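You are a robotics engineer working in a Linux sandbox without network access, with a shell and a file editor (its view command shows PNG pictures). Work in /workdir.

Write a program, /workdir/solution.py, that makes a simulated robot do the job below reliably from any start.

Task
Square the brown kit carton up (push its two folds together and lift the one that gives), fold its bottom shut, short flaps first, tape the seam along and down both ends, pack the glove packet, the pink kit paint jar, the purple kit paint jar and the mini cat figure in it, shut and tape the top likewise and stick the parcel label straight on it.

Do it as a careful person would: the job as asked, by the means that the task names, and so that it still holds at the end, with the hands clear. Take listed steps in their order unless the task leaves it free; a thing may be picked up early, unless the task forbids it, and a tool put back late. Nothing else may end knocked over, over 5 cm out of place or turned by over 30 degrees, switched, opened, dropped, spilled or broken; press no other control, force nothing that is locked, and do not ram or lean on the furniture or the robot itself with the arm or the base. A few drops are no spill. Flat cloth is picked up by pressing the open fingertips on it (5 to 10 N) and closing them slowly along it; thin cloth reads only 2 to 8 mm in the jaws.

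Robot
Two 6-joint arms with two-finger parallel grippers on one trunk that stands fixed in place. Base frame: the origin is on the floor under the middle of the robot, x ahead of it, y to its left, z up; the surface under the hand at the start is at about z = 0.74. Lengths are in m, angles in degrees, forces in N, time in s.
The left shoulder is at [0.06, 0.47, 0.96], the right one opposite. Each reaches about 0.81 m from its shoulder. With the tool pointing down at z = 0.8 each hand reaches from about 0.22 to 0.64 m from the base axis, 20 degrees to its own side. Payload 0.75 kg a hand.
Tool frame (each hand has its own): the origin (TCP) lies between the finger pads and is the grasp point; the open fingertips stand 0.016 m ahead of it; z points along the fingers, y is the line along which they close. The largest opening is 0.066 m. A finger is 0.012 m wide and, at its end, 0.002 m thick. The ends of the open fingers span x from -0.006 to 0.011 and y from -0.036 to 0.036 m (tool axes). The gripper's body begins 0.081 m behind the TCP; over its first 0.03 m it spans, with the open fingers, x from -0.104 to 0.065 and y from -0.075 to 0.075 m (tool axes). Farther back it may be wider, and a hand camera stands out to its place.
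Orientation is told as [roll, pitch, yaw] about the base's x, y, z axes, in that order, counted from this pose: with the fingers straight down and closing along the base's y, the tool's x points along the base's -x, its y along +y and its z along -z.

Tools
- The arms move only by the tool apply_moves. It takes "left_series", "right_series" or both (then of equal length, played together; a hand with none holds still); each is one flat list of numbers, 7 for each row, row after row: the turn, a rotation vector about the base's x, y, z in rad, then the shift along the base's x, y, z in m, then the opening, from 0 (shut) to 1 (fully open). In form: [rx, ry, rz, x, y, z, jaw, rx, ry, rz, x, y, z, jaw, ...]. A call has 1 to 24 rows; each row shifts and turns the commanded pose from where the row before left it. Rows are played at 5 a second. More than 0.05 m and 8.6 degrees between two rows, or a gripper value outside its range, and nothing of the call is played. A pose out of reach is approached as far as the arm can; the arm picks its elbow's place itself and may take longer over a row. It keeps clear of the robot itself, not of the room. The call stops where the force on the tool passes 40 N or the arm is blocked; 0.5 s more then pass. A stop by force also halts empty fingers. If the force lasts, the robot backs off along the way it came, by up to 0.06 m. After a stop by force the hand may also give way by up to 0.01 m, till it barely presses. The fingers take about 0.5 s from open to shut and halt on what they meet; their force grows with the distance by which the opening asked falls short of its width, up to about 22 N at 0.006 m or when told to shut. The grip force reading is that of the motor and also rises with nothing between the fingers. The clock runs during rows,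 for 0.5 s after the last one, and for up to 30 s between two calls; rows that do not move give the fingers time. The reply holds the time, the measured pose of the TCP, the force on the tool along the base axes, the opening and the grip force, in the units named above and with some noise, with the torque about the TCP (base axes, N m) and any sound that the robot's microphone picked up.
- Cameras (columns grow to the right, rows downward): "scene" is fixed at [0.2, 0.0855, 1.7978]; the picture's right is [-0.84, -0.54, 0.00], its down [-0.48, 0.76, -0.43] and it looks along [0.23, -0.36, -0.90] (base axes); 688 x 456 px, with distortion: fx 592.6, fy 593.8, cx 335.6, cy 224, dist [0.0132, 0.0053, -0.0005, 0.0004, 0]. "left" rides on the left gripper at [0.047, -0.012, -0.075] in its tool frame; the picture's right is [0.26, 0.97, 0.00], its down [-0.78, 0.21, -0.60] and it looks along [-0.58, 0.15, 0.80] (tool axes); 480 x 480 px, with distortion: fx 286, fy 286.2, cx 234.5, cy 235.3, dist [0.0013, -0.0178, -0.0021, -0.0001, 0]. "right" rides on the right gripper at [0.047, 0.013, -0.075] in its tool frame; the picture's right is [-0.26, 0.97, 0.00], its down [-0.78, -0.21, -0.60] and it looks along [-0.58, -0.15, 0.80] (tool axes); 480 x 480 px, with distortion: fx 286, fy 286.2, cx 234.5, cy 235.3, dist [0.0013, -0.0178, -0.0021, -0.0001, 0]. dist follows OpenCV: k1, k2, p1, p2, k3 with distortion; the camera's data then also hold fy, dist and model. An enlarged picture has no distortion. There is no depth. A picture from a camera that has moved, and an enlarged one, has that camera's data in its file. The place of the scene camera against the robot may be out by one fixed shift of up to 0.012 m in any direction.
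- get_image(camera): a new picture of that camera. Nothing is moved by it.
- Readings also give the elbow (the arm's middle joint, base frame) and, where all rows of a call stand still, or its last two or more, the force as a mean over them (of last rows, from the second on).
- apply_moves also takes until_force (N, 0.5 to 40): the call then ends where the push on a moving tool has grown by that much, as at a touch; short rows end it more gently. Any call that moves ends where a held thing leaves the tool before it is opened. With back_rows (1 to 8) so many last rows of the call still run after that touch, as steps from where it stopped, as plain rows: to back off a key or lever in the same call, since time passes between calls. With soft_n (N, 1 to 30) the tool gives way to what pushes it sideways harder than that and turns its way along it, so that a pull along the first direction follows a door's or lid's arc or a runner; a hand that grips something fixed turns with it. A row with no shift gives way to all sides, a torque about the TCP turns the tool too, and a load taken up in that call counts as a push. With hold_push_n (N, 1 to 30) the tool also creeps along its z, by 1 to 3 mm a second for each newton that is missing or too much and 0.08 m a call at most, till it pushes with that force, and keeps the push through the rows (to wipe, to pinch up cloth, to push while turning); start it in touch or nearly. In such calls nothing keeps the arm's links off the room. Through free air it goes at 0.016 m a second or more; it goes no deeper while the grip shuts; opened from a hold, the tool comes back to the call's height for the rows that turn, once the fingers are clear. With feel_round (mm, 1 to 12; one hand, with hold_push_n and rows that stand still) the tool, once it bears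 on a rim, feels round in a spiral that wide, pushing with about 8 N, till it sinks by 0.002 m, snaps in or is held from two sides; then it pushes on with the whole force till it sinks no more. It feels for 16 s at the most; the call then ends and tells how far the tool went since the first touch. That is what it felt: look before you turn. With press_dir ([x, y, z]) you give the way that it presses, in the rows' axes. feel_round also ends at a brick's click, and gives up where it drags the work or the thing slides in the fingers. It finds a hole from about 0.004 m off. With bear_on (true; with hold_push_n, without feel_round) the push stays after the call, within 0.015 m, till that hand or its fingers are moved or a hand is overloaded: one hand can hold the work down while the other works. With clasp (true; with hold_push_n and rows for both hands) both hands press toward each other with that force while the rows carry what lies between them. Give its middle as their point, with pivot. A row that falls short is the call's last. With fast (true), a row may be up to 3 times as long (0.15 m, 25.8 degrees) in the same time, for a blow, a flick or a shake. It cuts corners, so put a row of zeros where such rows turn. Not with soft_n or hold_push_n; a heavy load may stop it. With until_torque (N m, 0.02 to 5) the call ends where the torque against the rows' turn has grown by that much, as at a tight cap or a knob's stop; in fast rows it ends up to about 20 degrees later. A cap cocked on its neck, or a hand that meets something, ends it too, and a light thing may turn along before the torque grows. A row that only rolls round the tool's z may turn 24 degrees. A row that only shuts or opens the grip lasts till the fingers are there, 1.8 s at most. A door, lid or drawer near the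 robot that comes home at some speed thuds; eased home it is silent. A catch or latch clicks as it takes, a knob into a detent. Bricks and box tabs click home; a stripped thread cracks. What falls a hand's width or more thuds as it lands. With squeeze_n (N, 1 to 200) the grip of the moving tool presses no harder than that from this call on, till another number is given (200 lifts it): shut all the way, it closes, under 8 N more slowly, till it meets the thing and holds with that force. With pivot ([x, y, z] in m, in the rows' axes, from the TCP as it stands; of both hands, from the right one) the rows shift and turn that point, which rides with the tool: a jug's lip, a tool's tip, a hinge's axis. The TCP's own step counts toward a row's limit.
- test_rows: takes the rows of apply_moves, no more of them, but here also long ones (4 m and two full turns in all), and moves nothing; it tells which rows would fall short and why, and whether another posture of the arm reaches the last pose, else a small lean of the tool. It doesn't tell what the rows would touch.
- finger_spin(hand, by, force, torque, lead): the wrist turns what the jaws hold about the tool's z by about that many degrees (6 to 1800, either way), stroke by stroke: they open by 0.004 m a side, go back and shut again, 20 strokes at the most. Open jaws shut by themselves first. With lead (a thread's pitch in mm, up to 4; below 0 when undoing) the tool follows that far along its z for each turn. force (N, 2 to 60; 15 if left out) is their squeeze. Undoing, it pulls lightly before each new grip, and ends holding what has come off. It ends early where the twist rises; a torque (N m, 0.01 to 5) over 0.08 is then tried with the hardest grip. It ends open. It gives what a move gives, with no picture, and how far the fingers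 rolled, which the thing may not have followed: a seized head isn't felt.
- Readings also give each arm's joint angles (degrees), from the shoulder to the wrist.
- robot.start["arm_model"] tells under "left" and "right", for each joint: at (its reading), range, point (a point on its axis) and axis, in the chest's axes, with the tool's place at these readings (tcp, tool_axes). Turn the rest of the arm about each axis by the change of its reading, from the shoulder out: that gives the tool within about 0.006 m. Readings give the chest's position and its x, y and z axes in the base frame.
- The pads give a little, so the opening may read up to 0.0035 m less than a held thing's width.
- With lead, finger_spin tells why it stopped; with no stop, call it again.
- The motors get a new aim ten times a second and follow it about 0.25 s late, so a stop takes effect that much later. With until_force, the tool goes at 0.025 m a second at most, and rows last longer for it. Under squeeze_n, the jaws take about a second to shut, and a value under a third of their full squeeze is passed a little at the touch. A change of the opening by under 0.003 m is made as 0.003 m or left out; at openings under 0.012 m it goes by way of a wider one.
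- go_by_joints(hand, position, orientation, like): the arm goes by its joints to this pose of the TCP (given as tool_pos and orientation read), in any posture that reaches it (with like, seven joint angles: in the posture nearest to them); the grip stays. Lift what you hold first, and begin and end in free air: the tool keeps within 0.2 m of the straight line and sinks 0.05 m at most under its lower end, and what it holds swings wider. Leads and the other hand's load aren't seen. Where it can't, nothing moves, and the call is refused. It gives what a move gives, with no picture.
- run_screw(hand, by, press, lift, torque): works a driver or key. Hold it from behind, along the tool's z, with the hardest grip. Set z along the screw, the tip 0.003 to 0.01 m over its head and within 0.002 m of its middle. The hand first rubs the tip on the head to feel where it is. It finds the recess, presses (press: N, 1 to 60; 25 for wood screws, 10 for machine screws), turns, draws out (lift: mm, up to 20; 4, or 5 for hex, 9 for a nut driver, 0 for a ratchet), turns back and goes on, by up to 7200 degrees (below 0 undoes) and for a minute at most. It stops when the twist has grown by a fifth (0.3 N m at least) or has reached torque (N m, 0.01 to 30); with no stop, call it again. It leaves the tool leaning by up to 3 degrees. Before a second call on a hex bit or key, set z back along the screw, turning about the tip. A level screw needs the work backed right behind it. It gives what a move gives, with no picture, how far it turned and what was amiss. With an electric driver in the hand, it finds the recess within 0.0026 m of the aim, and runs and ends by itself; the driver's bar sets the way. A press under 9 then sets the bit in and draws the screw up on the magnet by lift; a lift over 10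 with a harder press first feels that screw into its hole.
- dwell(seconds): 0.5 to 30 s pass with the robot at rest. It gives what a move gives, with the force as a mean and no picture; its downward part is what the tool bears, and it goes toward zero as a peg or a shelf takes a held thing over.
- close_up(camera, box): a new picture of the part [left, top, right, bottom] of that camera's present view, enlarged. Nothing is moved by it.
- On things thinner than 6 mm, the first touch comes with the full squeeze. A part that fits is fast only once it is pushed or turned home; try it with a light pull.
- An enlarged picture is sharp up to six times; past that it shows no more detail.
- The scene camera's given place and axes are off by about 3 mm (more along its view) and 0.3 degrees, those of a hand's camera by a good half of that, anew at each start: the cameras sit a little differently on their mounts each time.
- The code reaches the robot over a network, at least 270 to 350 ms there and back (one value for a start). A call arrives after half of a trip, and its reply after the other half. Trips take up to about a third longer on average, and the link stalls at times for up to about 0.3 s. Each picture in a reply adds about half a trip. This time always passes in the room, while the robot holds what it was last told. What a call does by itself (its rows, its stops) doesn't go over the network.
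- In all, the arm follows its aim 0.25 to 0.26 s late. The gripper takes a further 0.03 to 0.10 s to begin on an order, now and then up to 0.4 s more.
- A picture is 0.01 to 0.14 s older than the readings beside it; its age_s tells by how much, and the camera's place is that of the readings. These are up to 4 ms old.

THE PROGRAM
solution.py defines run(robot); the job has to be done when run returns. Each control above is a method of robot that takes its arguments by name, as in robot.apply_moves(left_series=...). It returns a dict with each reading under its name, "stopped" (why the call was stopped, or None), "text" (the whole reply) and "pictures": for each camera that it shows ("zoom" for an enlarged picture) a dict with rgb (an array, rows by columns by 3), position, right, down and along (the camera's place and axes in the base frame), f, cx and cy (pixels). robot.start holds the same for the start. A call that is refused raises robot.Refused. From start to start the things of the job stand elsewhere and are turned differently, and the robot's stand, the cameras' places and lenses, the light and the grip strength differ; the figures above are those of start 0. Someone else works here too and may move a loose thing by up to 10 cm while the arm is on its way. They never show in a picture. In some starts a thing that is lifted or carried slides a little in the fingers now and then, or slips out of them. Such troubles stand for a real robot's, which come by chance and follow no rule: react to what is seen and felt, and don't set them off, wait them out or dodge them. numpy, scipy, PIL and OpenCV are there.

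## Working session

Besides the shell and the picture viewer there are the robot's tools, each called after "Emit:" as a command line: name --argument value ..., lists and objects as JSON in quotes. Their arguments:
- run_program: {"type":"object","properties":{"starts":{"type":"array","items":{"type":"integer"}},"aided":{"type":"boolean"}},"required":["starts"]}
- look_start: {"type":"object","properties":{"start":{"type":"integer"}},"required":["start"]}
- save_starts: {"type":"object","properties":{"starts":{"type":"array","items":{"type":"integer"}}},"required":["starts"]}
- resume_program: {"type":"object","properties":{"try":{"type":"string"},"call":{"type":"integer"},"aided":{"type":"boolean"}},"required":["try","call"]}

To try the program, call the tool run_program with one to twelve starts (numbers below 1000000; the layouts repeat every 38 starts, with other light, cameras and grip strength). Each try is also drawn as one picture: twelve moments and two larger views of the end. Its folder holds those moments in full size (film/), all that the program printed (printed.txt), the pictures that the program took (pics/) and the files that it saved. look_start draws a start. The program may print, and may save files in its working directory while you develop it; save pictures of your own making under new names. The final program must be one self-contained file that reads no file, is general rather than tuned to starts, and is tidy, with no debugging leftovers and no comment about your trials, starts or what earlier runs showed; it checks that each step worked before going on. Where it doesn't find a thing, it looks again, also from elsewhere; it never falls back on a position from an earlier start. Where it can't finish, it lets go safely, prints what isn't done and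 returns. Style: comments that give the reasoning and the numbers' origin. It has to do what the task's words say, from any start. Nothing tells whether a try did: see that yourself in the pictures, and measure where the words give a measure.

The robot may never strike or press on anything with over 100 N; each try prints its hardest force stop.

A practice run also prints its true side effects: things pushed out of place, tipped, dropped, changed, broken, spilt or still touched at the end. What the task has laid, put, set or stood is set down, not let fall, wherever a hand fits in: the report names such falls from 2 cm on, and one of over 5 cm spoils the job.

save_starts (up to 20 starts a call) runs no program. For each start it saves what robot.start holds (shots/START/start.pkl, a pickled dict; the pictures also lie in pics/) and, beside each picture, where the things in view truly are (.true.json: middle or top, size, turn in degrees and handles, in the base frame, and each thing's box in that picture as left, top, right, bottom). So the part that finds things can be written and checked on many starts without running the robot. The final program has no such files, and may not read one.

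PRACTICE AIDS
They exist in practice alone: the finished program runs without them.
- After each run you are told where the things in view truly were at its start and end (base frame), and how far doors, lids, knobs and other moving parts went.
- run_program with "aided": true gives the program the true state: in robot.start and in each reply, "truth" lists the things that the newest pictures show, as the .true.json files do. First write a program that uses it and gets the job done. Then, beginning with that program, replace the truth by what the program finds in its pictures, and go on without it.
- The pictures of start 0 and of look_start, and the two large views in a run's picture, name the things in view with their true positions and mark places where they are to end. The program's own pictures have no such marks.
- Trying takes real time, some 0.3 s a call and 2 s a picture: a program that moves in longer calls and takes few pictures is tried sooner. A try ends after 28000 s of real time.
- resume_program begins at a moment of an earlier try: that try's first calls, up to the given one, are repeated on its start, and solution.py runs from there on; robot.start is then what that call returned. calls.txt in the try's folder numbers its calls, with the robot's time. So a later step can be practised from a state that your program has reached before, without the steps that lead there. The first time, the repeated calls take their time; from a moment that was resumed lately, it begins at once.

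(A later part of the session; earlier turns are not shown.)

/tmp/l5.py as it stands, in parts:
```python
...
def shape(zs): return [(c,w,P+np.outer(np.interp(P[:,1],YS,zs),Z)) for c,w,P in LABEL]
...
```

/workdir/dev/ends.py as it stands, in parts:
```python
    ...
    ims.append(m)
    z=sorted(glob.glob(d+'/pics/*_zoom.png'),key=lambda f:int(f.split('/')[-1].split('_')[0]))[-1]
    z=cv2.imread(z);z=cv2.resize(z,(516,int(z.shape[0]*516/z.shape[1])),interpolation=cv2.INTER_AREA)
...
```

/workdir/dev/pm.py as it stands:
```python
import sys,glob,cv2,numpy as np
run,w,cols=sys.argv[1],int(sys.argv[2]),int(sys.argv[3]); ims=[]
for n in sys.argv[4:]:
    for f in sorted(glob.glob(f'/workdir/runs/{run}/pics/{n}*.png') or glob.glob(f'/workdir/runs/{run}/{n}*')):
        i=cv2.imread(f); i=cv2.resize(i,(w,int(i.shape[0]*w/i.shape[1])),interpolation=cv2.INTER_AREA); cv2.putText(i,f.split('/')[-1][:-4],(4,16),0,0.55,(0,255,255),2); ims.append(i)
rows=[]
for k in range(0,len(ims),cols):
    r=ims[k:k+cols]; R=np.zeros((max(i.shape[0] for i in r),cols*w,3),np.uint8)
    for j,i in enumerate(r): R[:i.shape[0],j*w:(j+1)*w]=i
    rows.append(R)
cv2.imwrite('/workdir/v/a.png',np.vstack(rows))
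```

```bash
cd /workdir && cat src/a_geom.py src/b_motion.py
```

```text
import re
from contextlib import suppress
from copy import copy
from itertools import product

import cv2
import numpy as np
from scipy import ndimage
from scipy.optimize import least_squares
from scipy.spatial import cKDTree
from scipy.spatial.transform import Rotation

# ---------------------------------------------------------------- geometry
# Poses are 4 x 4 matrices in the base frame; lengths are in m and angles in degrees.

X, Y, Z = np.eye(3)
TABLE = 0.74
HANDS, OTHER = ('left', 'right'), {'left': 'right', 'right': 'left'}
DOWN = np.diag([-1.0, 1.0, -1.0])  # the tool's axes at orientation [0, 0, 0]


class Trouble(Exception):
    """A step can't go on as planned."""


def vec(*a):
    return np.array(a, float)


def norm(v):
    return float(np.linalg.norm(v))


def unit(v):
    return np.asarray(v, float) / norm(v)


def cos(a):
    return np.cos(np.radians(a))


def sin(a):
    return np.sin(np.radians(a))


def tan(a):
    return np.tan(np.radians(a))


def wrap(a, period=360):
    return (a + period / 2) % period - period / 2


def heading(v):
    return float(np.degrees(np.arctan2(v[1], v[0])))


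def rot(axis, angle):
    x, y, z = unit(axis)
    k = np.array([[0, -z, y], [z, 0, -x], [-y, x, 0]])
    return np.eye(3) + sin(angle) * k + (1 - cos(angle)) * k @ k


def spin(v):
    """The rotation of a rotation vector given in degrees."""
    return rot(v, norm(v)) if norm(v) > 1e-12 else np.eye(3)


def pose(p=(0, 0, 0), R=np.eye(3)):
    T = np.eye(4)
    T[:3, :3], T[:3, 3] = R, p
    return T


def inv(T):
    return pose(-T[:3, :3].T @ T[:3, 3], T[:3, :3].T)


def at(T, p):
    return np.asarray(p, float) @ T[:3, :3].T + T[:3, 3]


def shifted(T, d):
    return pose(T[:3, 3] + d, T[:3, :3])


def turned(T, axis, angle, about=None):
    about = T[:3, 3] if about is None else np.asarray(about, float)
    R = rot(axis, angle)
    return pose(about + R @ (T[:3, 3] - about), R @ T[:3, :3])


def tool(p, z, y):
    """The tool at p with its fingers along z, closing as nearly along y as that allows."""
    z = unit(z)
    y = unit(y - z * (z @ y))
    return pose(p, np.column_stack([np.cross(y, z), y, z]))


def fingers(tip, z, y):
    """The same for the point between the fingertips, which is 16 mm ahead of the TCP."""
    T = tool(tip, z, y)
    return shifted(T, -T[:3, :3] @ vec(0.003, 0, 0.016))


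def turn_between(A, B):
    """The rotation vector, in rad about the base's axes, that takes pose A to pose B."""
    return Rotation.from_matrix(B[:3, :3] @ A[:3, :3].T).as_rotvec()


def between(A, B, share):
    R = spin(share * np.degrees(turn_between(A, B))) @ A[:3, :3]
    return pose(A[:3, 3] + share * (B[:3, 3] - A[:3, 3]), R)


# ---------------------------------------------------------------- the arms
# Link lengths and joint ranges are those of robot.start["arm_model"]. Its third joint is
# fixed, which leaves six; the left arm is the mirror image of the right one.

SHOULDER = {'left': vec(0.06, 0.47, 0.96), 'right': vec(0.06, -0.47, 0.96)}
MIRROR = {'left': vec(-1, 1, 1, -1, 1, -1), 'right': np.ones(6)}
UPPER_ARM, FOREARM, HAND = np.hypot(0.3, 0.06), 0.3, 0.2
CRANK = np.degrees(np.arctan2(0.06, 0.3))
LOWEST = vec(-175, -104, 2, -175, -105, -175)
HIGHEST = vec(175, 70, 178, 175, 126, 175)


def links(side, q):
    """The tool's pose, the elbow, the wrist and the six joint axes at the joint angles q."""
    q = q * MIRROR[side]
    waist = rot(Z, q[0])
    elbow = SHOULDER[side] + waist @ rot(Y, q[1] + CRANK)[:, 2] * UPPER_ARM
    fore = waist @ rot(Y, q[1] + q[2])
    wrist = elbow + fore[:, 2] * FOREARM
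    rolled = fore @ rot(Z, q[3])
    R = rolled @ rot(Y, q[4]) @ rot(Z, q[5])
    axes = np.array([Z, waist[:, 1], waist[:, 1], fore[:, 2], rolled[:, 1], R[:, 2]])
    return pose(wrist + R[:, 2] * HAND, R), elbow, wrist, axes * MIRROR[side][:, None]


def fk(side, q):
    return links(side, q)[0]


def ik(side, T, give=1e-6):
    """The joint angles for the tool pose T, or None if the arm would miss it by more than give.
    The wrist is always bent the same way, since rows can't take it through its straight pose."""
    w = T[:3, 3] - HAND * T[:3, 2] - SHOULDER[side]
    out = np.hypot(w[0], w[1])
    c = np.clip((w @ w - UPPER_ARM ** 2 - FOREARM ** 2) / (2 * UPPER_ARM * FOREARM), -1, 0.97)
    lean = heading([w[2], out]) - heading([UPPER_ARM + FOREARM * c, FOREARM * np.sqrt(1 - c * c)])
    lean = min(lean, HIGHEST[1] + CRANK - 1e-6)
    fore = vec(w[2] - UPPER_ARM * cos(lean), out - UPPER_ARM * sin(lean))
    pitch = heading(fore) % 360
    M = (rot(Z, heading(w)) @ rot(Y, pitch)).T @ T[:3, :3]
    wrist = heading(M[:, 2]), np.degrees(np.arccos(np.clip(M[2, 2], -1, 1))), heading([-M[2, 0], M[2, 1]])
    q = vec(heading(w), lean - CRANK, pitch - lean + CRANK, *wrist) * MIRROR[side]
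    return q if abs(norm(fore) - FOREARM) < give and (q >= LOWEST).all() and (q <= HIGHEST).all() else None


# ---------------------------------------------------------------- room to move
# The hand is taken as points on a few solids, measured in the scene camera's pictures and
# checked against the gripper's given size. Everything else is taken as boxes.


def solid(near, far, step=0.009):
    """Points on the skin between two rectangles (z, x from, x to, y from, y to) across the tool."""
    points = []
    count = int(abs(near[0] - far[0]) / step) + 2
    for k, (z, x0, x1, y0, y1) in enumerate(np.linspace(near, far, count)):
        xs, ys = (np.linspace(a, b, int(abs(b - a) / step) + 2) for a, b in ((x0, x1), (y0, y1)))
        points += [(x, y, z) for x in xs for y in ys if k in (0, count - 1) or x in (x0, x1) or y in (y0, y1)]
    return np.array(points)


FINGER = np.vstack([solid((0.016, -0.0015, 0.008, 0, 0.002), (-0.04, -0.023, 0.022, 0, 0.022)),
                    solid((-0.048, -0.023, 0.022, 0, 0.023), (-0.081, -0.022, 0.014, 0, 0.028), 0.014)])
PALM = np.vstack([solid((-0.081, -0.028, 0.01, -0.075, 0.075), (-0.106, -0.028, 0.01, -0.075, 0.075), 0.012),
                  solid((-0.083, -0.035, 0.02, -0.03, 0.03), (-0.2, -0.025, 0.025, -0.03, 0.03), 0.018),
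                  solid((-0.097, -0.104, -0.075, -0.022, 0.022), (-0.135, -0.095, -0.03, -0.022, 0.022), 0.014)])
LENS = solid((-0.072, 0.043, 0.06, 0.005, 0.024), (-0.092, 0.04, 0.065, 0.005, 0.024), 0.01)
LINK_RADIUS = 0.045


def hand_points(side, width):
    """The gripper in the tool's frame, with the fingers that far apart."""
    finger = FINGER + Y * width / 2
    return np.vstack([finger, finger * vec(1, -1, 1), PALM, LENS * vec(1, 1 if side == 'right' else -1, 1)])


def link_points(side, q):
    """Points along the middle of the upper arm and the forearm."""
    _, elbow, wrist, _ = links(side, q)
    return np.vstack([np.linspace(SHOULDER[side], elbow, 7), np.linspace(elbow, wrist, 10)])


def gap(points, boxes):
    """The least distance from the points to boxes given as (pose, size); below 0 inside one."""
    least = 0.1
    middle = points.mean(0)
    spread = np.sqrt(((points - middle) ** 2).sum(1).max())
    for T, size in boxes:
        half = np.asarray(size) / 2
        if (np.abs((middle - T[:3, 3]) @ T[:3, :3]) - half).max() - spread < least:
            d = np.abs((points - T[:3, 3]) @ T[:3, :3]) - half
            d = d[d.max(1) < max(least, 0)]
            if len(d):
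                least = min(least, (np.linalg.norm(np.maximum(d, 0), axis=1) + np.minimum(d.max(1), 0)).min())
    return least


def slack(side, q):
    """How far an arm is from stretching, from its joints' ends and from a straight wrist, where
    it would have to whirl. One degree counts as 2 mm."""
    stretch = norm(links(side, q)[2] - SHOULDER[side])
    return min(0.595 - stretch, 0.002 * min(np.minimum(q - LOWEST, HIGHEST - q).min(), q[4] - 8))


# The table, at its largest, and the arms' platform.
FURNITURE = [(pose((0.65, 0, TABLE - 0.1)), (1.0, 3.0, 0.2)), (pose((-0.04, 0, 0.635)), (0.446, 1.3, 0.4))]


class Room:
    """What one arm has to keep clear of: the furniture, some boxes and the other arm."""

    def __init__(self, arm, other, boxes, width, beside=None):
        self.arm, self.boxes = arm, FURNITURE + list(boxes)
        self.points = np.vstack([hand_points(arm.side, width), arm.load])
        track = [other.aim] if beside is None else [other.joints_for(T) for T in beside]
        points = np.vstack([hand_points(other.side, other.width), other.load])
        self.hand = cKDTree(np.vstack([at(other.true_pose(q), points) for q in track]))
        self.limb = cKDTree(np.vstack([link_points(other.side, q + other.zero) for q in track]))

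    def clearance(self, q):
        points = at(self.arm.true_pose(q), self.points)
        limb = link_points(self.arm.side, q + self.arm.zero)
        near = lambda tree, some: tree.query(some, distance_upper_bound=0.15)[0].min()
        # Both arms may be out of place, so they keep 8 mm more from each other than from things.
        arms = min(near(self.hand, points[::4]), near(self.limb, limb) - 2 * LINK_RADIUS,
                   min(near(self.limb, points[::4]), near(self.hand, limb)) - LINK_RADIUS) - 0.008
        return min(arms, gap(points, self.boxes), gap(limb[4:], self.boxes) - LINK_RADIUS)

    def route(self, start, goal):
        """Joint angles to pass on the way, found by growing a random tree from either end."""
        ends = [(q, self.clearance(q)) for q in (start, goal)]

        def free(a, b):
            count = int(np.abs(b - a).max() / 2.5) + 2
            for k in sorted(range(1, count + 1), key=lambda k: -(k & -k)):
                q = a + (b - a) * k / count
                # 25 mm in the open, less where the way begins or ends close to something.
                need = min([0.025] + [had - 0.003 + 0.001 * np.abs(q - end).max() for end, had in ends])
                if self.clearance(q) < need:
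                    return False
            return True

        if free(start, goal):
            return [goal]
        random = np.random.default_rng(0)
        trees = [[start]], [[goal]]
        for n in range(400):
            scatter = min(6 + n / 4, 35)
            via = start + (goal - start) * random.uniform(-0.1, 1.1)
            via = via + scatter * (random.normal(size=6) * vec(0.6, 0.6, 0.6, 1, 1, 1) - vec(0, 0.6, 0, 0, 0, 0))
            via = np.clip(via, np.maximum(LOWEST, vec(-175, -80, 20, -175, 12, -175)), HIGHEST - 5)
            if self.clearance(via) < 0.025:
                continue
            joined = []
            for tree in trees:
                nearest = sorted(tree[1:], key=lambda way: np.abs(way[-1] - via).sum())[:2]
                joined.append(next((way for way in tree[:1] + nearest if free(way[-1], via)), None))
            if all(way is not None for way in joined):
                return joined[0][1:] + [via] + joined[1][::-1]
            for tree, way in zip(trees, joined):
                if way is not None:
                    tree.append(way + [via])
        raise Trouble(f'the {self.arm.side} hand finds no free way')


# ---------------------------------------------------------------- moving
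# A soft joint rests short of its command by its friction and sags under the arm's weight.
# Both are added to the command beforehand. The figures, in degrees, are fits of commanded
# against read joint angles; the sag's are per metre of lever of the elbow, wrist and TCP.

FRICTION = vec(0.2, 1.03, 0.48, 0.32, 0.26, 0.27)
SAG = np.array([[0, 0, 0], [1.66, 0.88, 1.53], [0, 1.55, -0.48], [0, 0, 3.25], [0, 0, 0.9], [0, 0, 0]])
OPENING = 0.066
HOME = {'left': tool((0.28, 0.27, 1.03), -Z, rot(Z, -30) @ Y), 'right': tool((0.28, -0.42, 1.03), -Z, Y)}


class Arm:
    def __init__(self, side, reading):
        self.side = side
        self.zero = np.zeros(6)  # true minus read joint angles
        self.base = np.eye(4)  # takes the shoulder from its nominal place to its true one
        self.bias = np.zeros(6)  # tracking error that friction and sag don't explain
        self.way = np.zeros(6)  # the way each joint last moved, -1 to 1
        self.jaw = 1.0
        self.load = np.zeros((0, 3))  # points on what the hand holds, in the tool's frame
        self.lost = False  # whether the robot's own aim is known only roughly
        self.read(reading)
        self.restart()

    def read(self, reading):
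        get = lambda name: np.array(reading[self.side + '_' + name], float)
        R = Rotation.from_euler('xyz', get('orientation'), degrees=True).as_matrix() @ DOWN
        self.read_pose = pose(get('tool_pos'), R)
        self.q = np.delete(get('joint angles'), 2)
        self.force = get('wrist_force')
        self.width = float(get('grip_width'))

    def restart(self):
        """Takes the robot's own aim to lie where the tool is."""
        self.sent, self.aim = self.read_pose, self.q

    def true_pose(self, q):
        return self.base @ fk(self.side, q + self.zero)

    @property
    def tcp(self):
        return self.true_pose(self.q)

    @property
    def goal(self):
        return self.true_pose(self.aim)

    @property
    def lag(self):
        """How far the tool is held off its goal."""
        return self.tcp[:3, 3] - self.goal[:3, 3]

    @property
    def stiffness(self):
        """In N/m, for a push from below; the shoulder gives most, at about 150 N m/rad."""
        return 150 / norm((self.goal[:3, 3] - SHOULDER[self.side])[:2]) ** 2

    def joints_for(self, T, give=1e-6):
        q = ik(self.side, inv(self.base) @ T, give)
        return None if q is None else q - self.zero

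    def sag(self, q):
        T, elbow, wrist, axes = links(self.side, q)
        pivots = np.array([SHOULDER[self.side]] * 2 + [elbow] + [wrist] * 3)
        levers = [-np.cross(axes, p - pivots)[:, 2] for p in (elbow, wrist, T[:3, 3])]
        return (SAG * np.transpose(levers)).sum(1)

    def command(self, q):
        """The pose to ask for so that the joints go on from their last aim to q."""
        self.way = np.clip(self.way + (q - self.aim) / 0.15, -1, 1)
        self.aim = q
        return fk(self.side, q + FRICTION * self.way - self.sag(q) - self.bias)


class Body:
    regaining = False

    def __init__(self, robot):
        self.robot = robot
        self.heard = []
        self.arms = {side: Arm(side, robot.start) for side in HANDS}
        self.left, self.right = self.arms['left'], self.arms['right']

    def call(self, name, **arguments):
        reply = getattr(self.robot, name)(**arguments)
        self.heard += re.findall('rip|snap|thud', ' '.join(re.findall('heard:.*', reply['text'])))
        if 'left_tool_pos' in reply:
            for arm in self.arms.values():
                arm.read(reply)
        return reply

    def play(self, tracks, jaws=None, rest=0, **options):
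        """Plays lists of joint angles, one row each, and tells whether they ran to their end."""
        for side, jaw in (jaws or {}).items():
            self.arms[side].jaw = float(np.clip(jaw / OPENING, 0, 1))
        arms = [self.arms[side] for side in HANDS if side in tracks or side in (jaws or {})]
        count = max([len(track) for track in tracks.values()] + [1])
        rows = []
        for i in range(count):
            poses = [arm.command(tracks[arm.side][i]) if arm.side in tracks else arm.sent for arm in arms]
            steps = [np.r_[turn_between(arm.sent, T), T[:3, 3] - arm.sent[:3, 3]] for arm, T in zip(arms, poses)]
            parts = int(max(max(norm(s[:3]) / 0.148, norm(s[3:]) / 0.049) for s in steps)) + 1
            rows += [[s / parts for s in steps]] * parts
            for arm, T in zip(arms, poses):
                arm.sent = T
        rows += [[np.zeros(6)] * len(arms)] * rest
        for first in range(0, len(rows), 24):
            series = {arm.side + '_series': [float(a) for row in rows[first:first + 24] for a in (*row[k], arm.jaw)]
                      for k, arm in enumerate(arms)}
            reply = self.call('apply_moves', **series, **options)
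            if reply['stopped'] or 'out of reach' in reply['text']:
                self.regain(arms, reply['stopped'] or '')
                return False
        return True

    def regain(self, moved, why):
        """A call that ends early puts the aims of both arms where the tools are, and a free tool
        then sags below that. The arm that was at rest gets its old aim back."""
        aims = {arm.side: [arm.aim] for arm in self.arms.values() if arm not in moved}
        for arm in self.arms.values():
            arm.restart()
            arm.lost = True
            if arm.side + ' hand' not in why or 'held thing' in why:
                arm.sent = arm.command(arm.q)
        if aims and not self.regaining:
            self.regaining = True
            self.play(aims)
            self.regaining = False

    def move(self, paths, speed=0.15, turn=35, **options):
        """Moves the tools in step along straight lines through the poses of their paths."""
        paths = {side: [path] if isinstance(path, np.ndarray) else path for side, path in paths.items()}
        last = {side: self.arms[side].goal for side in paths}
        tracks = {side: [self.arms[side].aim] for side in paths}
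        for poses in zip(*paths.values()):
            ends = dict(zip(paths, poses))
            seconds = max(max(norm(T[:3, 3] - last[side][:3, 3]) / speed,
                              np.degrees(norm(turn_between(last[side], T))) / turn) for side, T in ends.items())
            count = max(1, int(np.ceil(5 * seconds - 0.01)))
            for side, T in ends.items():
                for i in range(count):
                    q = self.arms[side].joints_for(between(last[side], T, (i + 1) / count), 0.01)
                    if q is None or np.abs(q - tracks[side][-1]).max() > 60:
                        raise Trouble(f'the {side} hand cannot reach {np.round(T[:3, 3], 2)}')
                    tracks[side].append(q)
            last = ends
        return self.play({side: track[1:] for side, track in tracks.items()}, **options)

    def can_follow(self, side, poses):
        """Whether the hand gets through these nearby poses without its wrist having to swing round."""
        track = [self.arms[side].aim] + [self.arms[side].joints_for(T, 0.003) for T in poses]
        return all(q is not None for q in track) and np.abs(np.diff(track, axis=0)).max() < 55

    def swing(self, side, stations, **options):
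        """Moves by straight lines in joint space."""
        track = [self.arms[side].aim]
        self.arms[side].bias = np.zeros(6)  # it holds for one posture only
        for q in stations:
            way = [fk(side, p) for p in np.linspace(track[-1], q, 9)]
            length = max(norm(B[:3, 3] - A[:3, 3]) / 0.042 for A, B in zip(way, way[1:]))
            turn = max(norm(turn_between(A, B)) / 0.135 for A, B in zip(way, way[1:]))
            count = int(max(8 * length, 8 * turn, np.abs(q - track[-1]).max() / 10)) + 1
            track += list(np.linspace(track[-1], q, count + 1)[1:])
        return self.play({side: track[1:]}, **options)

    def room(self, side, boxes, width=None, beside=None):
        arm = self.arms[side]
        return Room(arm, self.arms[OTHER[side]], boxes, arm.width if width is None else width, beside)

    def travel(self, side, T, boxes, width=None):
        """Takes a hand through free air to T, round these boxes, and sets its opening on the way."""
        arm = self.arms[side]
        goal = arm.joints_for(T, 0.005)
        if goal is None:
            raise Trouble(f'the {side} hand cannot reach {np.round(T[:3, 3], 2)}')
        if width is not None and width < arm.width - 0.01:
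            self.grip(side, width)
            if not width and arm.width > 0.0015 and self.grip(side, 0, rest=4) and arm.width > 0.0015:
                raise Trouble(f'the {side} hand has shut on something')
        stations = self.room(side, boxes, width).route(arm.aim, goal)
        return self.swing(side, stations, jaws=None if width is None else {side: width})

    def rate(self, side, paths, boxes, width=0.0, beside=None, enough=0.03):
        """The room and reach left by the best of these paths, each a list of poses, and its index.
        The arm must also be able to aim 35 mm below the last pose, as it does to press."""
        arm, room = self.arms[side], self.room(side, boxes, width, beside)
        ranked = []
        for index, path in enumerate(paths):
            track = [arm.joints_for(T) for T in path + [shifted(path[-1], -0.035 * Z)]]
            if all(q is not None for q in track) and np.abs(np.diff(track, axis=0)).max() < 90:
                del track[-1]
                reach = min(slack(side, q + arm.zero) for q in track)
                # Among paths with equal room, those that are easily reached come first.
                bonus = 0.1 * min(reach, 0.06) - 2e-5 * np.abs(track[0] - arm.aim).sum()
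                ranked.append((min(reach, enough), bonus, index, track))
        best, choice = -1, (-1, None)
        for score, bonus, index, track in sorted(ranked, key=lambda r: -r[0] - r[1]):
            for q in track[::-1]:
                if score + bonus > best:
                    score = min(score, room.clearance(q))
            if score + bonus > best:
                best, choice = score + bonus, (score, index)
        return choice

    def best(self, side, make, options, boxes, width=0.0, beside=None, steps=()):
        """The option for which make gives the path with the most room. Where that is under 15 mm,
        the option's numbers are then varied by these steps for as long as it helps."""
        room, way = -1, None
        for _ in range(8):
            options = list(options)
            more, index = self.rate(side, [make(*option) for option in options], boxes, width, beside)
            if more < room + 0.0003:
                break
            room, way = more, options[index]
            options = [np.add(way, change) for change in product(*[{-step, 0, step} for step in steps]) if steps and room < 0.015]
        if room < 0:
            raise Trouble(f'the {side} hand has no room')
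        return way

    def prefer(self, side, make, groups, *setting):
        """The best option from the first of these groups that leaves 8 mm, or else the most room."""
        groups = [list(group) for group in groups]
        group = max(groups, key=lambda group: self.rate(side, [make(*option) for option in group], *setting, enough=0.008)[0])
        return self.best(side, make, group, *setting)

    def jump(self, side, q):
        """Goes by the robot's own planner, if that agrees; it also makes the aim known exactly."""
        arm = self.arms[side]
        before = arm.aim
        T = arm.command(q)
        angles = Rotation.from_matrix(T[:3, :3] @ DOWN).as_euler('xyz', degrees=True)
        try:
            self.call('go_by_joints', hand=side, position=T[:3, 3].tolist(), orientation=angles.tolist(),
                      like=np.insert(q, 2, 0).tolist())
        except self.robot.Refused:
            arm.aim = before
            return False
        arm.sent, arm.lost = T, False
        return True

    def settle(self, *sides, within=0.002, tries=3):
        """Takes out what is left of the tracking error. The tools have to be free of contact."""
        for _ in range(tries):
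            arms = [self.arms[side] for side in sides]
            arms = [arm for arm in arms if norm(arm.lag) > within or norm(turn_between(arm.tcp, arm.goal)) > 0.02]
            if not arms:
                return
            for arm in arms:
                error = arm.q - arm.aim
                off = np.abs(error) > 0.12
                arm.bias = np.clip(arm.bias + off * error * np.where(error * arm.way < 0, 1, 0.7), -4, 4)
                arm.way = np.where(off, -np.sign(error), arm.way)
            self.play({arm.side: [arm.aim] for arm in arms})

    def trace(self, paths, most=None, speed=0.05, give_up=np.inf):
        """Follows paths under a light load: each step adds what the tool fell short by in the
        one before, up to about 10 N, so that the force stays small where something is in the way."""
        extra = {side: np.zeros(3) for side in paths}
        for poses in zip(*paths.values()):
            free = self.move({side: shifted(T, extra[side]) for side, T in zip(paths, poses)}, speed=speed)
            if not free or max(norm(self.arms[side].lag) for side in paths) > give_up:
                return False
            for side, T in zip(paths, poses):
                extra[side] = extra[side] + 0.8 * (T[:3, 3] - self.arms[side].tcp[:3, 3])
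                extra[side] *= min(1, (most or np.clip(10 / self.arms[side].stiffness, 0.012, 0.025)) / max(norm(extra[side]), 1e-9))
        return True

    def grip(self, side, width, **options):
        return self.play({}, jaws={side: width}, **options)

    def shift(self, side, by, **options):
        return self.move({side: shifted(self.arms[side].goal, by)}, **options)

    def back_off(self, *sides, by=0.04, astride=False):
        """Goes up and back, which needs less reach than straight up, or else as the joints allow.
        Fingers that are astride something stay in its plane."""
        def end(arm):
            T = arm.goal
            up, back = Z - astride * T[2, 1] * T[:3, 1], -T[:3, 2]
            ends = [shifted(T, length * unit(way)) for length in (by, 0.7 * by, 0.4 * by) for way in (up + back, back, up)]
            return next((end for end in ends if arm.joints_for(end, 0.005) is not None), T)

        self.move({side: end(self.arms[side]) for side in sides}, speed=0.1)

    def lower(self, sides, force=3.5, most=0.045):
        """Goes down in small steps until each hand bears with about that force. Gives the least
        height that was reached; after a stop the robot may have backed off from there."""
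        arms = [self.arms[side] for side in sides]
        wanted = {arm: arm.lag[2] + max(force / arm.stiffness, 0.002) for arm in arms}
        floor, least = {arm: arm.goal[2, 3] - most for arm in arms}, arms[0].tcp[2, 3]
        while arms:
            steps = {arm: np.clip(wanted[arm] - arm.lag[2] + 0.0005, 0.002, 0.012) for arm in arms}
            free = self.move({arm.side: shifted(arm.goal, -steps[arm] * Z) for arm in arms}, speed=0.04)
            least = min(least, arms[0].tcp[2, 3])
            arms = [arm for arm in arms if free and arm.lag[2] < wanted[arm] and arm.goal[2, 3] > floor[arm]]
        return least
```

```bash
cd /workdir && cat > dev/tails.py <<'EOF'
import sys,glob,cv2,numpy as np
run=sys.argv[1]; starts=sys.argv[2:]
rows=[]
for s in starts:
    d=f'/workdir/runs/{run}_start{s}'
    zs=sorted(glob.glob(d+'/pics/*_zoom.png'),key=lambda f:int(f.split('/')[-1].split('_')[0]))
    n=lambda f:int(f.split('/')[-1].split('_')[0])
    # gaps of >55 calls between zooms = a strip
    pick=[]
    for a,b in zip(zs,zs[1:]):
        if n(b)-n(a)>=58 and n(b)>380: pick.append(b)
    pick=pick[:8]
    ims=[]
    for f in pick[-6:]:
        i=cv2.imread(f);h,w=i.shape[:2];i=i[h//2-190:h//2+190,w//2-190:w//2+190];i=cv2.resize(i,(300,300),interpolation=cv2.INTER_AREA)
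        cv2.putText(i,f'{s}:{n(f)}',(4,16),0,.55,(0,255,255),2);ims.append(i)
    while len(ims)<6: ims.append(np.zeros((300,300,3),np.uint8))
    rows.append(np.hstack(ims))
cv2.imwrite('/workdir/v/a.png',np.vstack(rows))
EOF
python3 dev/tails.py 133 269 271 272 274 275
```

```text
(no output)
```

View /workdir/v/a.png

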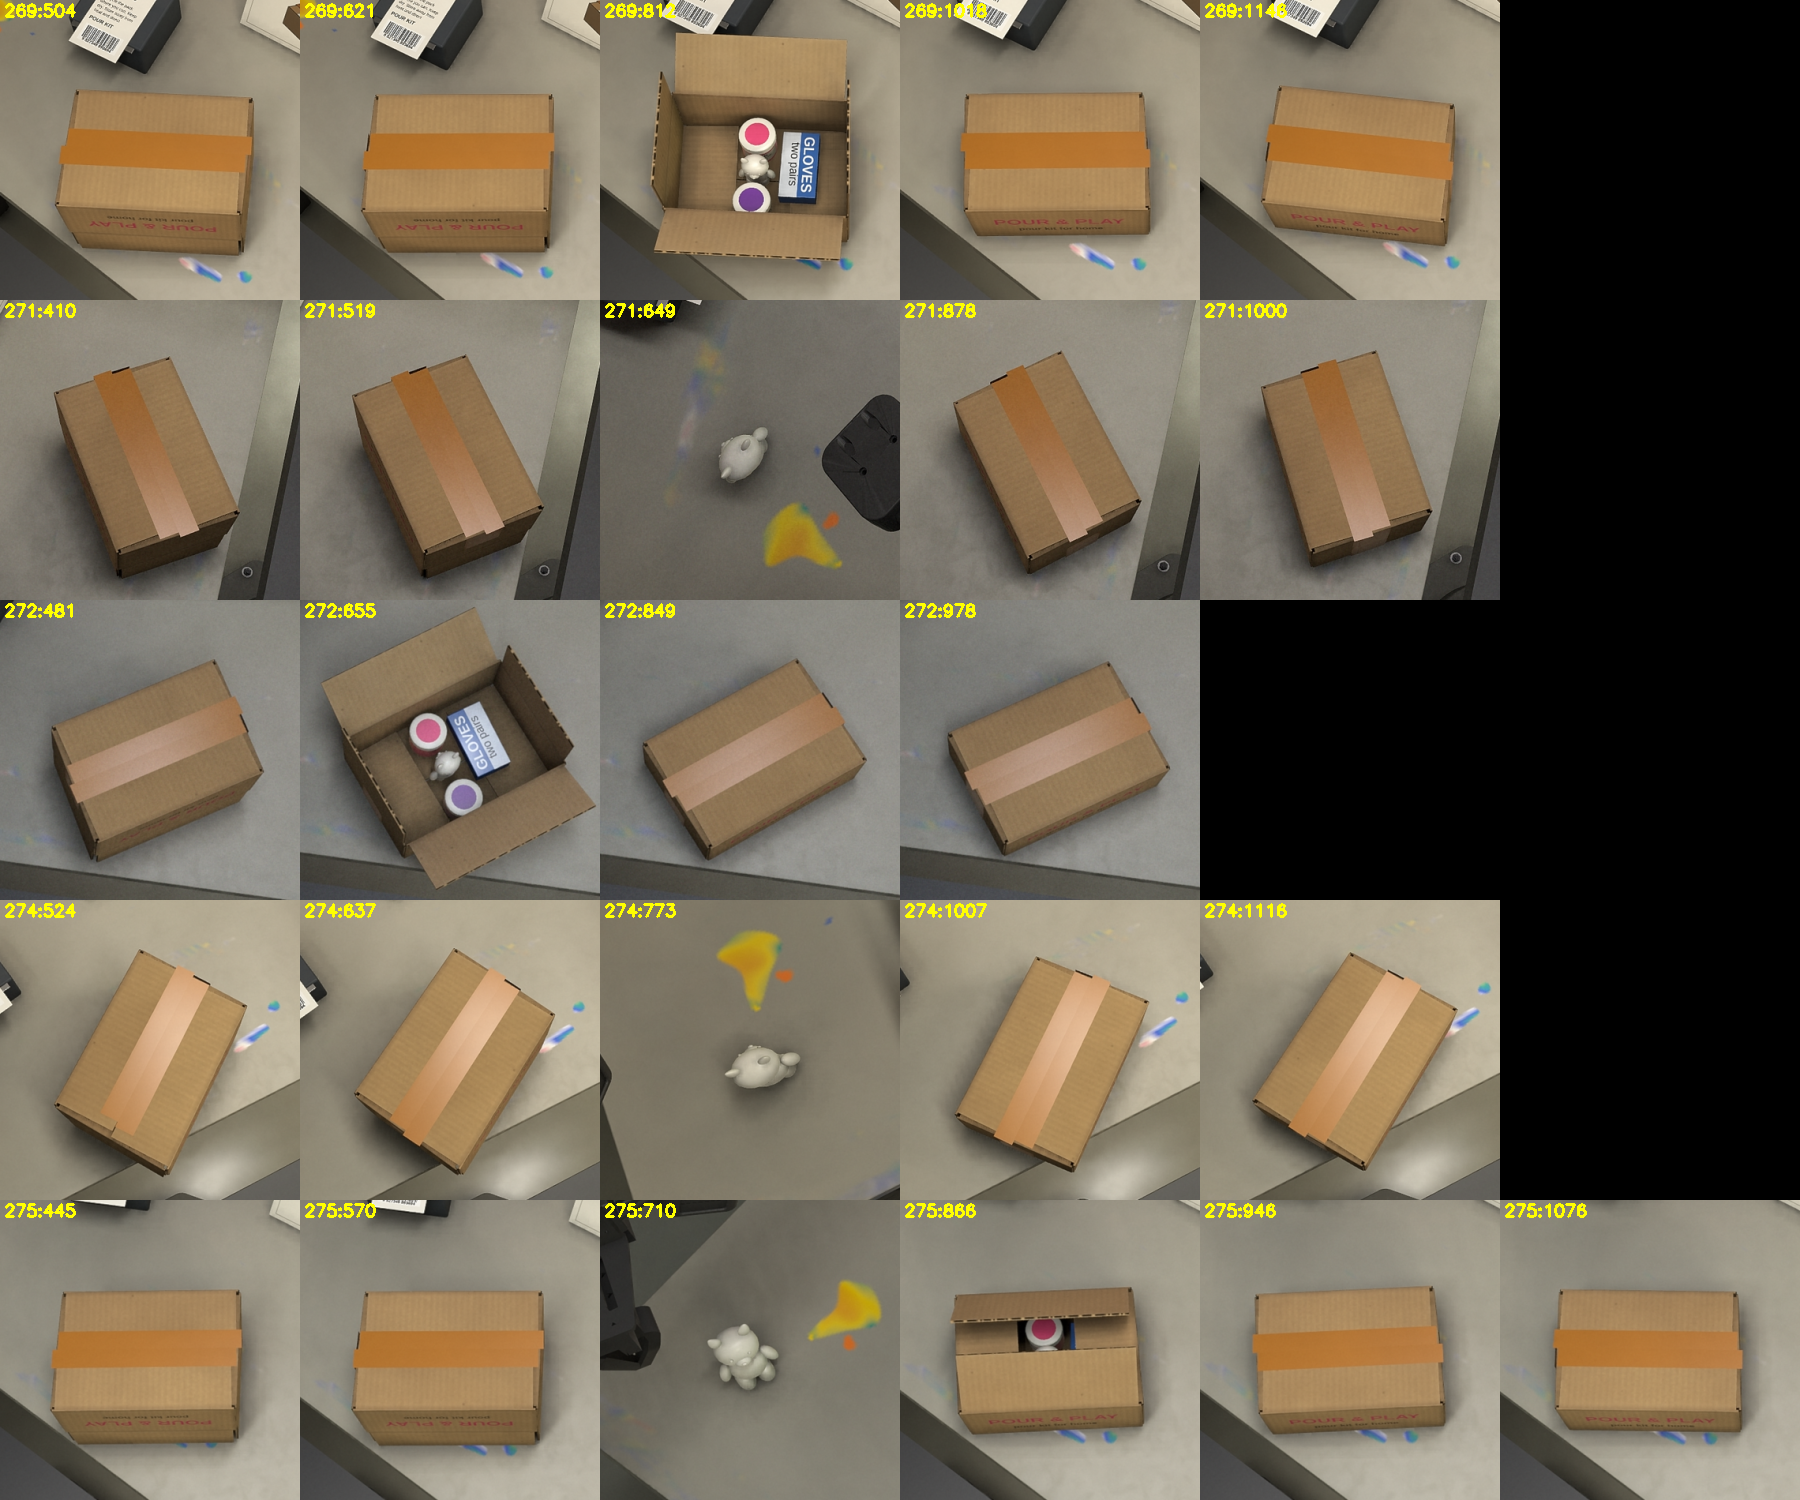

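```bash
cd /workdir && python3 - <<'EOF'
import cv2,numpy as np
L=[(269,812),(270,1081),(271,693),(272,655),(273,1016),(274,815),(275,754),(276,794),(277,837)]
ims=[]
for s,n in L:
    i=cv2.imread(f'runs/133_start{s}/pics/{n}_zoom.png');h,w=i.shape[:2];i=i[h//2-200:h//2+200,w//2-200:w//2+200].copy()
    cv2.putText(i,f'{s}:{n}',(4,16),0,.55,(0,255,255),2);ims.append(i)
cv2.imwrite('v/b.png',np.vstack([np.hstack(ims[k:k+3]) for k in (0,3,6)]))
EOF
python3 dev/pm.py 133_start270 320 5 738_ 754_ 756_ 763_ 769_ 786_ 797_ 836_ 846_ 856_ 869_ 871_ 881_ 940_ 952_ 967_ 969_ 979_ 1038_ 1050_; cat src/h_pack.py
```

```text
# ---------------------------------------------------------------- packing
# The short flaps sweep through both ends of the carton when they are pressed in. Only the flat
# packet may lie there; the jars and the cat stand in a row across the middle. The packet goes
# in tilted by 15 degrees, which keeps the hand's rail off the short flap above it.

FLOOR = -HEIGHT - 0.0005  # in the middle; the short flaps raise it by a board at the ends
# The places are those for a packet at the near end; the row keeps 9 mm away from it.
PLACES = {
    PACKET: [pose((0.046, y, FLOOR + BOARD + 0.0195), rot(Y, -15) @ rot(Z, 90)) for y in (0.012, -0.012)],
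    PINK: [pose((-0.009, 0.047, FLOOR + 0.025), rot(Z, yaw)) for yaw in (90, 70, 110)],
    PURPLE: [pose((-0.009, -0.047, FLOOR + 0.025), rot(Z, yaw)) for yaw in (90, 70, 110)],
    CAT: [pose((-0.004, 0, FLOOR + 0.0385))]}
# How far over its middle each is held, and the squeeze in N; the packet is of thin card.
HOLDS = {PACKET: (0.013, 7), PINK: (0.019, 14), PURPLE: (0.019, 14), CAT: (0.0275, 10)}
PARKED = 0.17  # the work on the carton stays to the right of this y


class Packer(Folder):
    def __init__(self, robot):
        super().__init__(robot)
        self.misses = dict.fromkeys(HOLDS, 0)  # how many picks of each thing have failed in a row

    def plan_carry(self, side, name, goals, exact, anyhow=False):
        """The tool's poses at both ends and the goal, for the best way to bring a thing to one of
        these goals; None if there is none. The packet has to be gripped across its width. So has
        the cat if that can be done, as its head tends to squirt out of other grips."""
        frame, size, boxes = self.places[name], SIZES[name], self.around([name])
        yaws = (0, 180) if name == PACKET or name == CAT and not anyhow else range(0, 360, 10)
        leans = (0, 8, -8, 16, -16, 24, -24) + (34, -34, 44, -44, 54, -54, 62, -62) * anyhow
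        turns = (0, 180) if exact else range(0, 360, 30)
        if any(map(toppled, goals)):
            yaws, turns, leans = (90, 270), (90, 270), (90, -90, 105, -105, 75, -75, 120, -120)
        elif toppled(frame):  # the hand takes it aslant and leans the other way to stand it up
            yaws, leans = (90, 270), (45, -45, 35, -35, 55, -55, 65, -65) * anyhow
        picks = [frame @ pose(R=rot(Z, yaw)) for yaw in yaws]
        puts = [goal @ pose(R=rot(Z, turn)) for goal in goals for turn in turns]
        # Only between the jars do the fingertips have to stay that high on the cat.
        height = HOLDS[name][0] - 0.007 * (name == CAT and not exact)
        plans, least = [], 0.003 if exact or anyhow else 0.008
        rank = self.misses[name] // 2  # a way that has failed twice gives place to the next best
        for lean in leans:
            way = rot(Y, lean) @ -Z
            spot = (height - 0.003) * Z - 0.009 * way if toppled(frame) else (height + (1e-4 * abs(lean) if abs(lean) < 50 else -0.004)) * Z
            hold = tool(spot, way, Y)
            rate = lambda frames, rise, width: self.rate(side, [[shifted(K @ hold, rise * Z), K @ hold] for K in frames], boxes, width)
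            room, pick = rate(picks, 0.07, OPENING if len(yaws) > 2 else min(size[1] + 0.018, OPENING))
            if room > least:
                room_there, put = rate(puts, 0.1, size[1] + 0.008)
                if room_there > least:
                    goal = puts[put] @ inv(picks[pick]) @ frame
                    plans.append((min(room, room_there, 0.0095) - 1e-4 * abs(lean), picks[pick] @ hold, puts[put] @ hold, goal))
                    if min(room, room_there) >= 0.0095 and len(plans) > rank:
                        break
        return sorted(plans, key=lambda plan: -plan[0])[rank % len(plans)][1:] if plans else None

    def descend(self, side, T, speed=0.08):
        """Goes straight to T from a settled pose, and tells whether nothing was in the way."""
        free = self.move({side: T}, speed=speed) and norm(self.arms[side].lag) < 0.009
        if free:
            self.settle(side, tries=2)
        return free

    def pick(self, side, name, T):
        """Takes a thing with the tool at T, as corrected by a last look, and tells whether it has it."""
        arm, size = self.arms[side], SIZES[name]
        # The pads give by up to 3.5 mm. A round thing that reads narrower may be gripped off its
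        # middle and squirt out; if it reads so again after a new look, that is its width there.
        narrowest = size[1] - (0.008 if self.misses[name] else 0.0045)
        self.misses[name] += 1
        self.travel(side, shifted(T, 0.07 * Z), self.around(), OPENING if size[1] > 0.04 else 0.056)
        self.settle(side)
        correction = self.check_place(side, name)
        if correction is None or not self.can_follow(side, [shifted(correction @ T, rise * Z) for rise in (0.07, 0.035, 0)]):
            return False
        T = correction @ T
        self.move({side: shifted(T, 0.045 * Z)})
        self.settle(side)
        if self.descend(side, T):
            self.grip(side, 0, rest=3, squeeze_n=HOLDS[name][1])
            if narrowest < arm.width < size[1] + 0.011 and self.shift(side, 0.07 * Z) and arm.width > 0.02:
                arm.load, self.misses[name] = at(inv(T) @ self.places.pop(name), box_points(size)), 0
                return True
        self.release(side, OPENING)
        self.find_again(name)
        return False

    def rise_clear(self, side):
        """Lifts the load over its neighbours, as the arm sags when it sets out sideways."""
        arm = self.arms[side]
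        heights = [(self.room(side, self.around()).clearance(q), rise) for rise in (0, 0.02, 0.04)
                   for q in [arm.joints_for(shifted(arm.goal, rise * Z), 0.002)] if q is not None]
        rise = max(heights, key=lambda height: min(height[0], 0.025) - 0.1 * height[1], default=(0, 0))[1]
        return not rise or self.shift(side, rise * Z)

    def release(self, side, width):
        """The fingers open wide only when they are over the neighbours, before the hand goes up."""
        arm = self.arms[side]
        arm.load = np.zeros((0, 3))
        self.grip(side, min(arm.width + 0.011, width), rest=2)
        self.shift(side, 0.007 * Z)
        self.grip(side, width)
        self.shift(side, 0.11 * Z if arm.goal[2, 3] < 0.83 else 0.03 * Z)

    def carry(self, side, name, plan, aside=0 * X):
        """Tries to bring a thing to its goal, and tells whether it was set down there. Where
        something is in the way, it tries again that much aside."""
        arm, start, (pick, put, goal) = self.arms[side], self.places[name], plan
        if not self.pick(side, name, pick):
            return False
        above = shifted(put, (0.115 if self.boxed(goal) else 0.06) * Z)
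        try:
            held = self.rise_clear(side) and self.travel(side, above, self.around())
        except Trouble:  # it goes back to where it came from
            held, above, put, goal = True, arm.goal, pick, start
        if held:
            for k in range(3):
                self.settle(side)
                held = self.descend(side, shifted(put, k * aside + 0.01 * Z))
                if held or arm.width < 0.02 or k == 2:
                    break
                self.move({side: shifted(above, (k + 1) * aside)}, speed=0.08)
            held = held and self.move({side: shifted(put, k * aside - 0.001 * Z)}, speed=0.03)
        held = held and arm.width > 0.02
        self.places[name] = goal if held and toppled(goal) else standing(
            *(goal if held else arm.tcp)[:2, 3], TABLE + SIZES[name][2] / 2, heading(goal[:3, 0]) * (name in (PACKET, CAT)))
        self.release(side, min(max(arm.width, 0.03) + 0.02, OPENING))
        if not held:
            self.find_again(name)
        return held

    def boxed(self, frame):
        return isinstance(self.box, Box) and (np.abs(at(inv(self.box.frame), frame[:3, 3]))[:2] < (LENGTH / 2, WIDTH / 2)).all()

    def plan_parking(self, side, name, reserved=()):
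        """A way to a spot that lies on the table and leaves a finger's room round the thing: on the
        left, or for the right hand in the middle, from where the left one takes it on."""
        xs = np.arange(0.28, 0.61, 0.012)
        xs, ys = (xs, np.arange(0.45, PARKED + 0.005, -0.012)) if side == 'left' else (xs[:9:2], np.arange(0.04, -0.09, -0.02))
        frame, others, reach = self.places[name], self.around([name]) + list(reserved), max(SIZES[name][:2]) / 2
        margin = lambda x, y: min(x - self.front, self.left_edge - y)
        spots = [pose((x, y, TABLE + SIZES[name][2] / 2)) for y in ys for x in xs
                 if margin(x, y) > reach + 0.014 and gap(vec(x, y, TABLE + 0.005)[None], others) > reach + 0.028]
        if name == CAT:  # should it topple, it must not fall off the table
            spots.sort(key=lambda spot: -min(margin(*spot[:2, 3]), 0.075))
        if not toppled(frame):
            return self.plan_carry(side, name, spots[:5], False) or self.plan_carry(side, name, spots[:5], False, True)
        # A toppled cat may be stood up where it lies. Where the hand can't get at its head for that, it is
        # first laid elsewhere, across the left arm's reach.
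        here = [pose((*frame[:2, 3], TABLE + SIZES[name][2] / 2))] * bool(not self.boxed(frame) and margin(*frame[:2, 3]) > 0.075)
        lying = [standing(*spot[:2], TABLE + SIZES[name][1] / 2, heading(spot - SHOULDER['left']) + turn) @ pose(R=CAT_RESTS[1])
                 for spot in (spot[:3, 3] for spot in spots) if gap(spot[None], others) > 0.07 for turn in (20, 160)]
        return self.plan_carry(side, name, spots[:4] + here, False, True) or self.plan_carry(side, name, lying[:10], False, True)

    def clear_table(self, reserved):
        """Parks the things to pack on the left, out of the carton's way and clear of these boxes."""
        def in_way(name):
            return self.places[name][1, 3] < PARKED or gap(at(self.places[name], box_points(SIZES[name])), reserved) < 0.015

        for _ in range(16):
            names = sorted(filter(in_way, HOLDS), key=lambda name: -self.places[name][1, 3])
            plans = ((side, name, self.plan_parking(side, name, reserved)) for side in HANDS for name in (names if side == 'left' else names[::-1]))
            side, name, plan = next((choice for choice in plans if choice[2]), (None,) * 3)
            if not names:
                return
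            if plan is None:
                break
            self.carry(side, name, plan)
            if side == 'right' or self.places[name][1, 3] < PARKED:
                self.go_home(side)
        raise Trouble('the table cannot be cleared for the carton')

    def pack(self):
        ends = [self.box.frame @ pose(R=rot(Z, turn)) for turn in (180, 0)]
        for name, places in PLACES.items():
            for _ in range(7):
                # What can't be gripped as it has to go in is first put where it can. What has
                # slipped into the carton is taken up again, as it may lie in the flaps' way.
                plan = (self.plan_carry('left', name, [end @ place for end in ends for place in places], True)
                        or self.plan_parking('left', name))
                if plan is None or self.carry('left', name, plan, -0.004 * ends[0][:3, 0]) and self.boxed(self.places[name]):
                    break
            if not self.boxed(self.places[name]):
                raise Trouble(f'the {name} cannot be put in')
            ends = [max(ends, key=lambda end: at(inv(end), self.places[name][:3, 3])[0])]
            del self.places[name]
```

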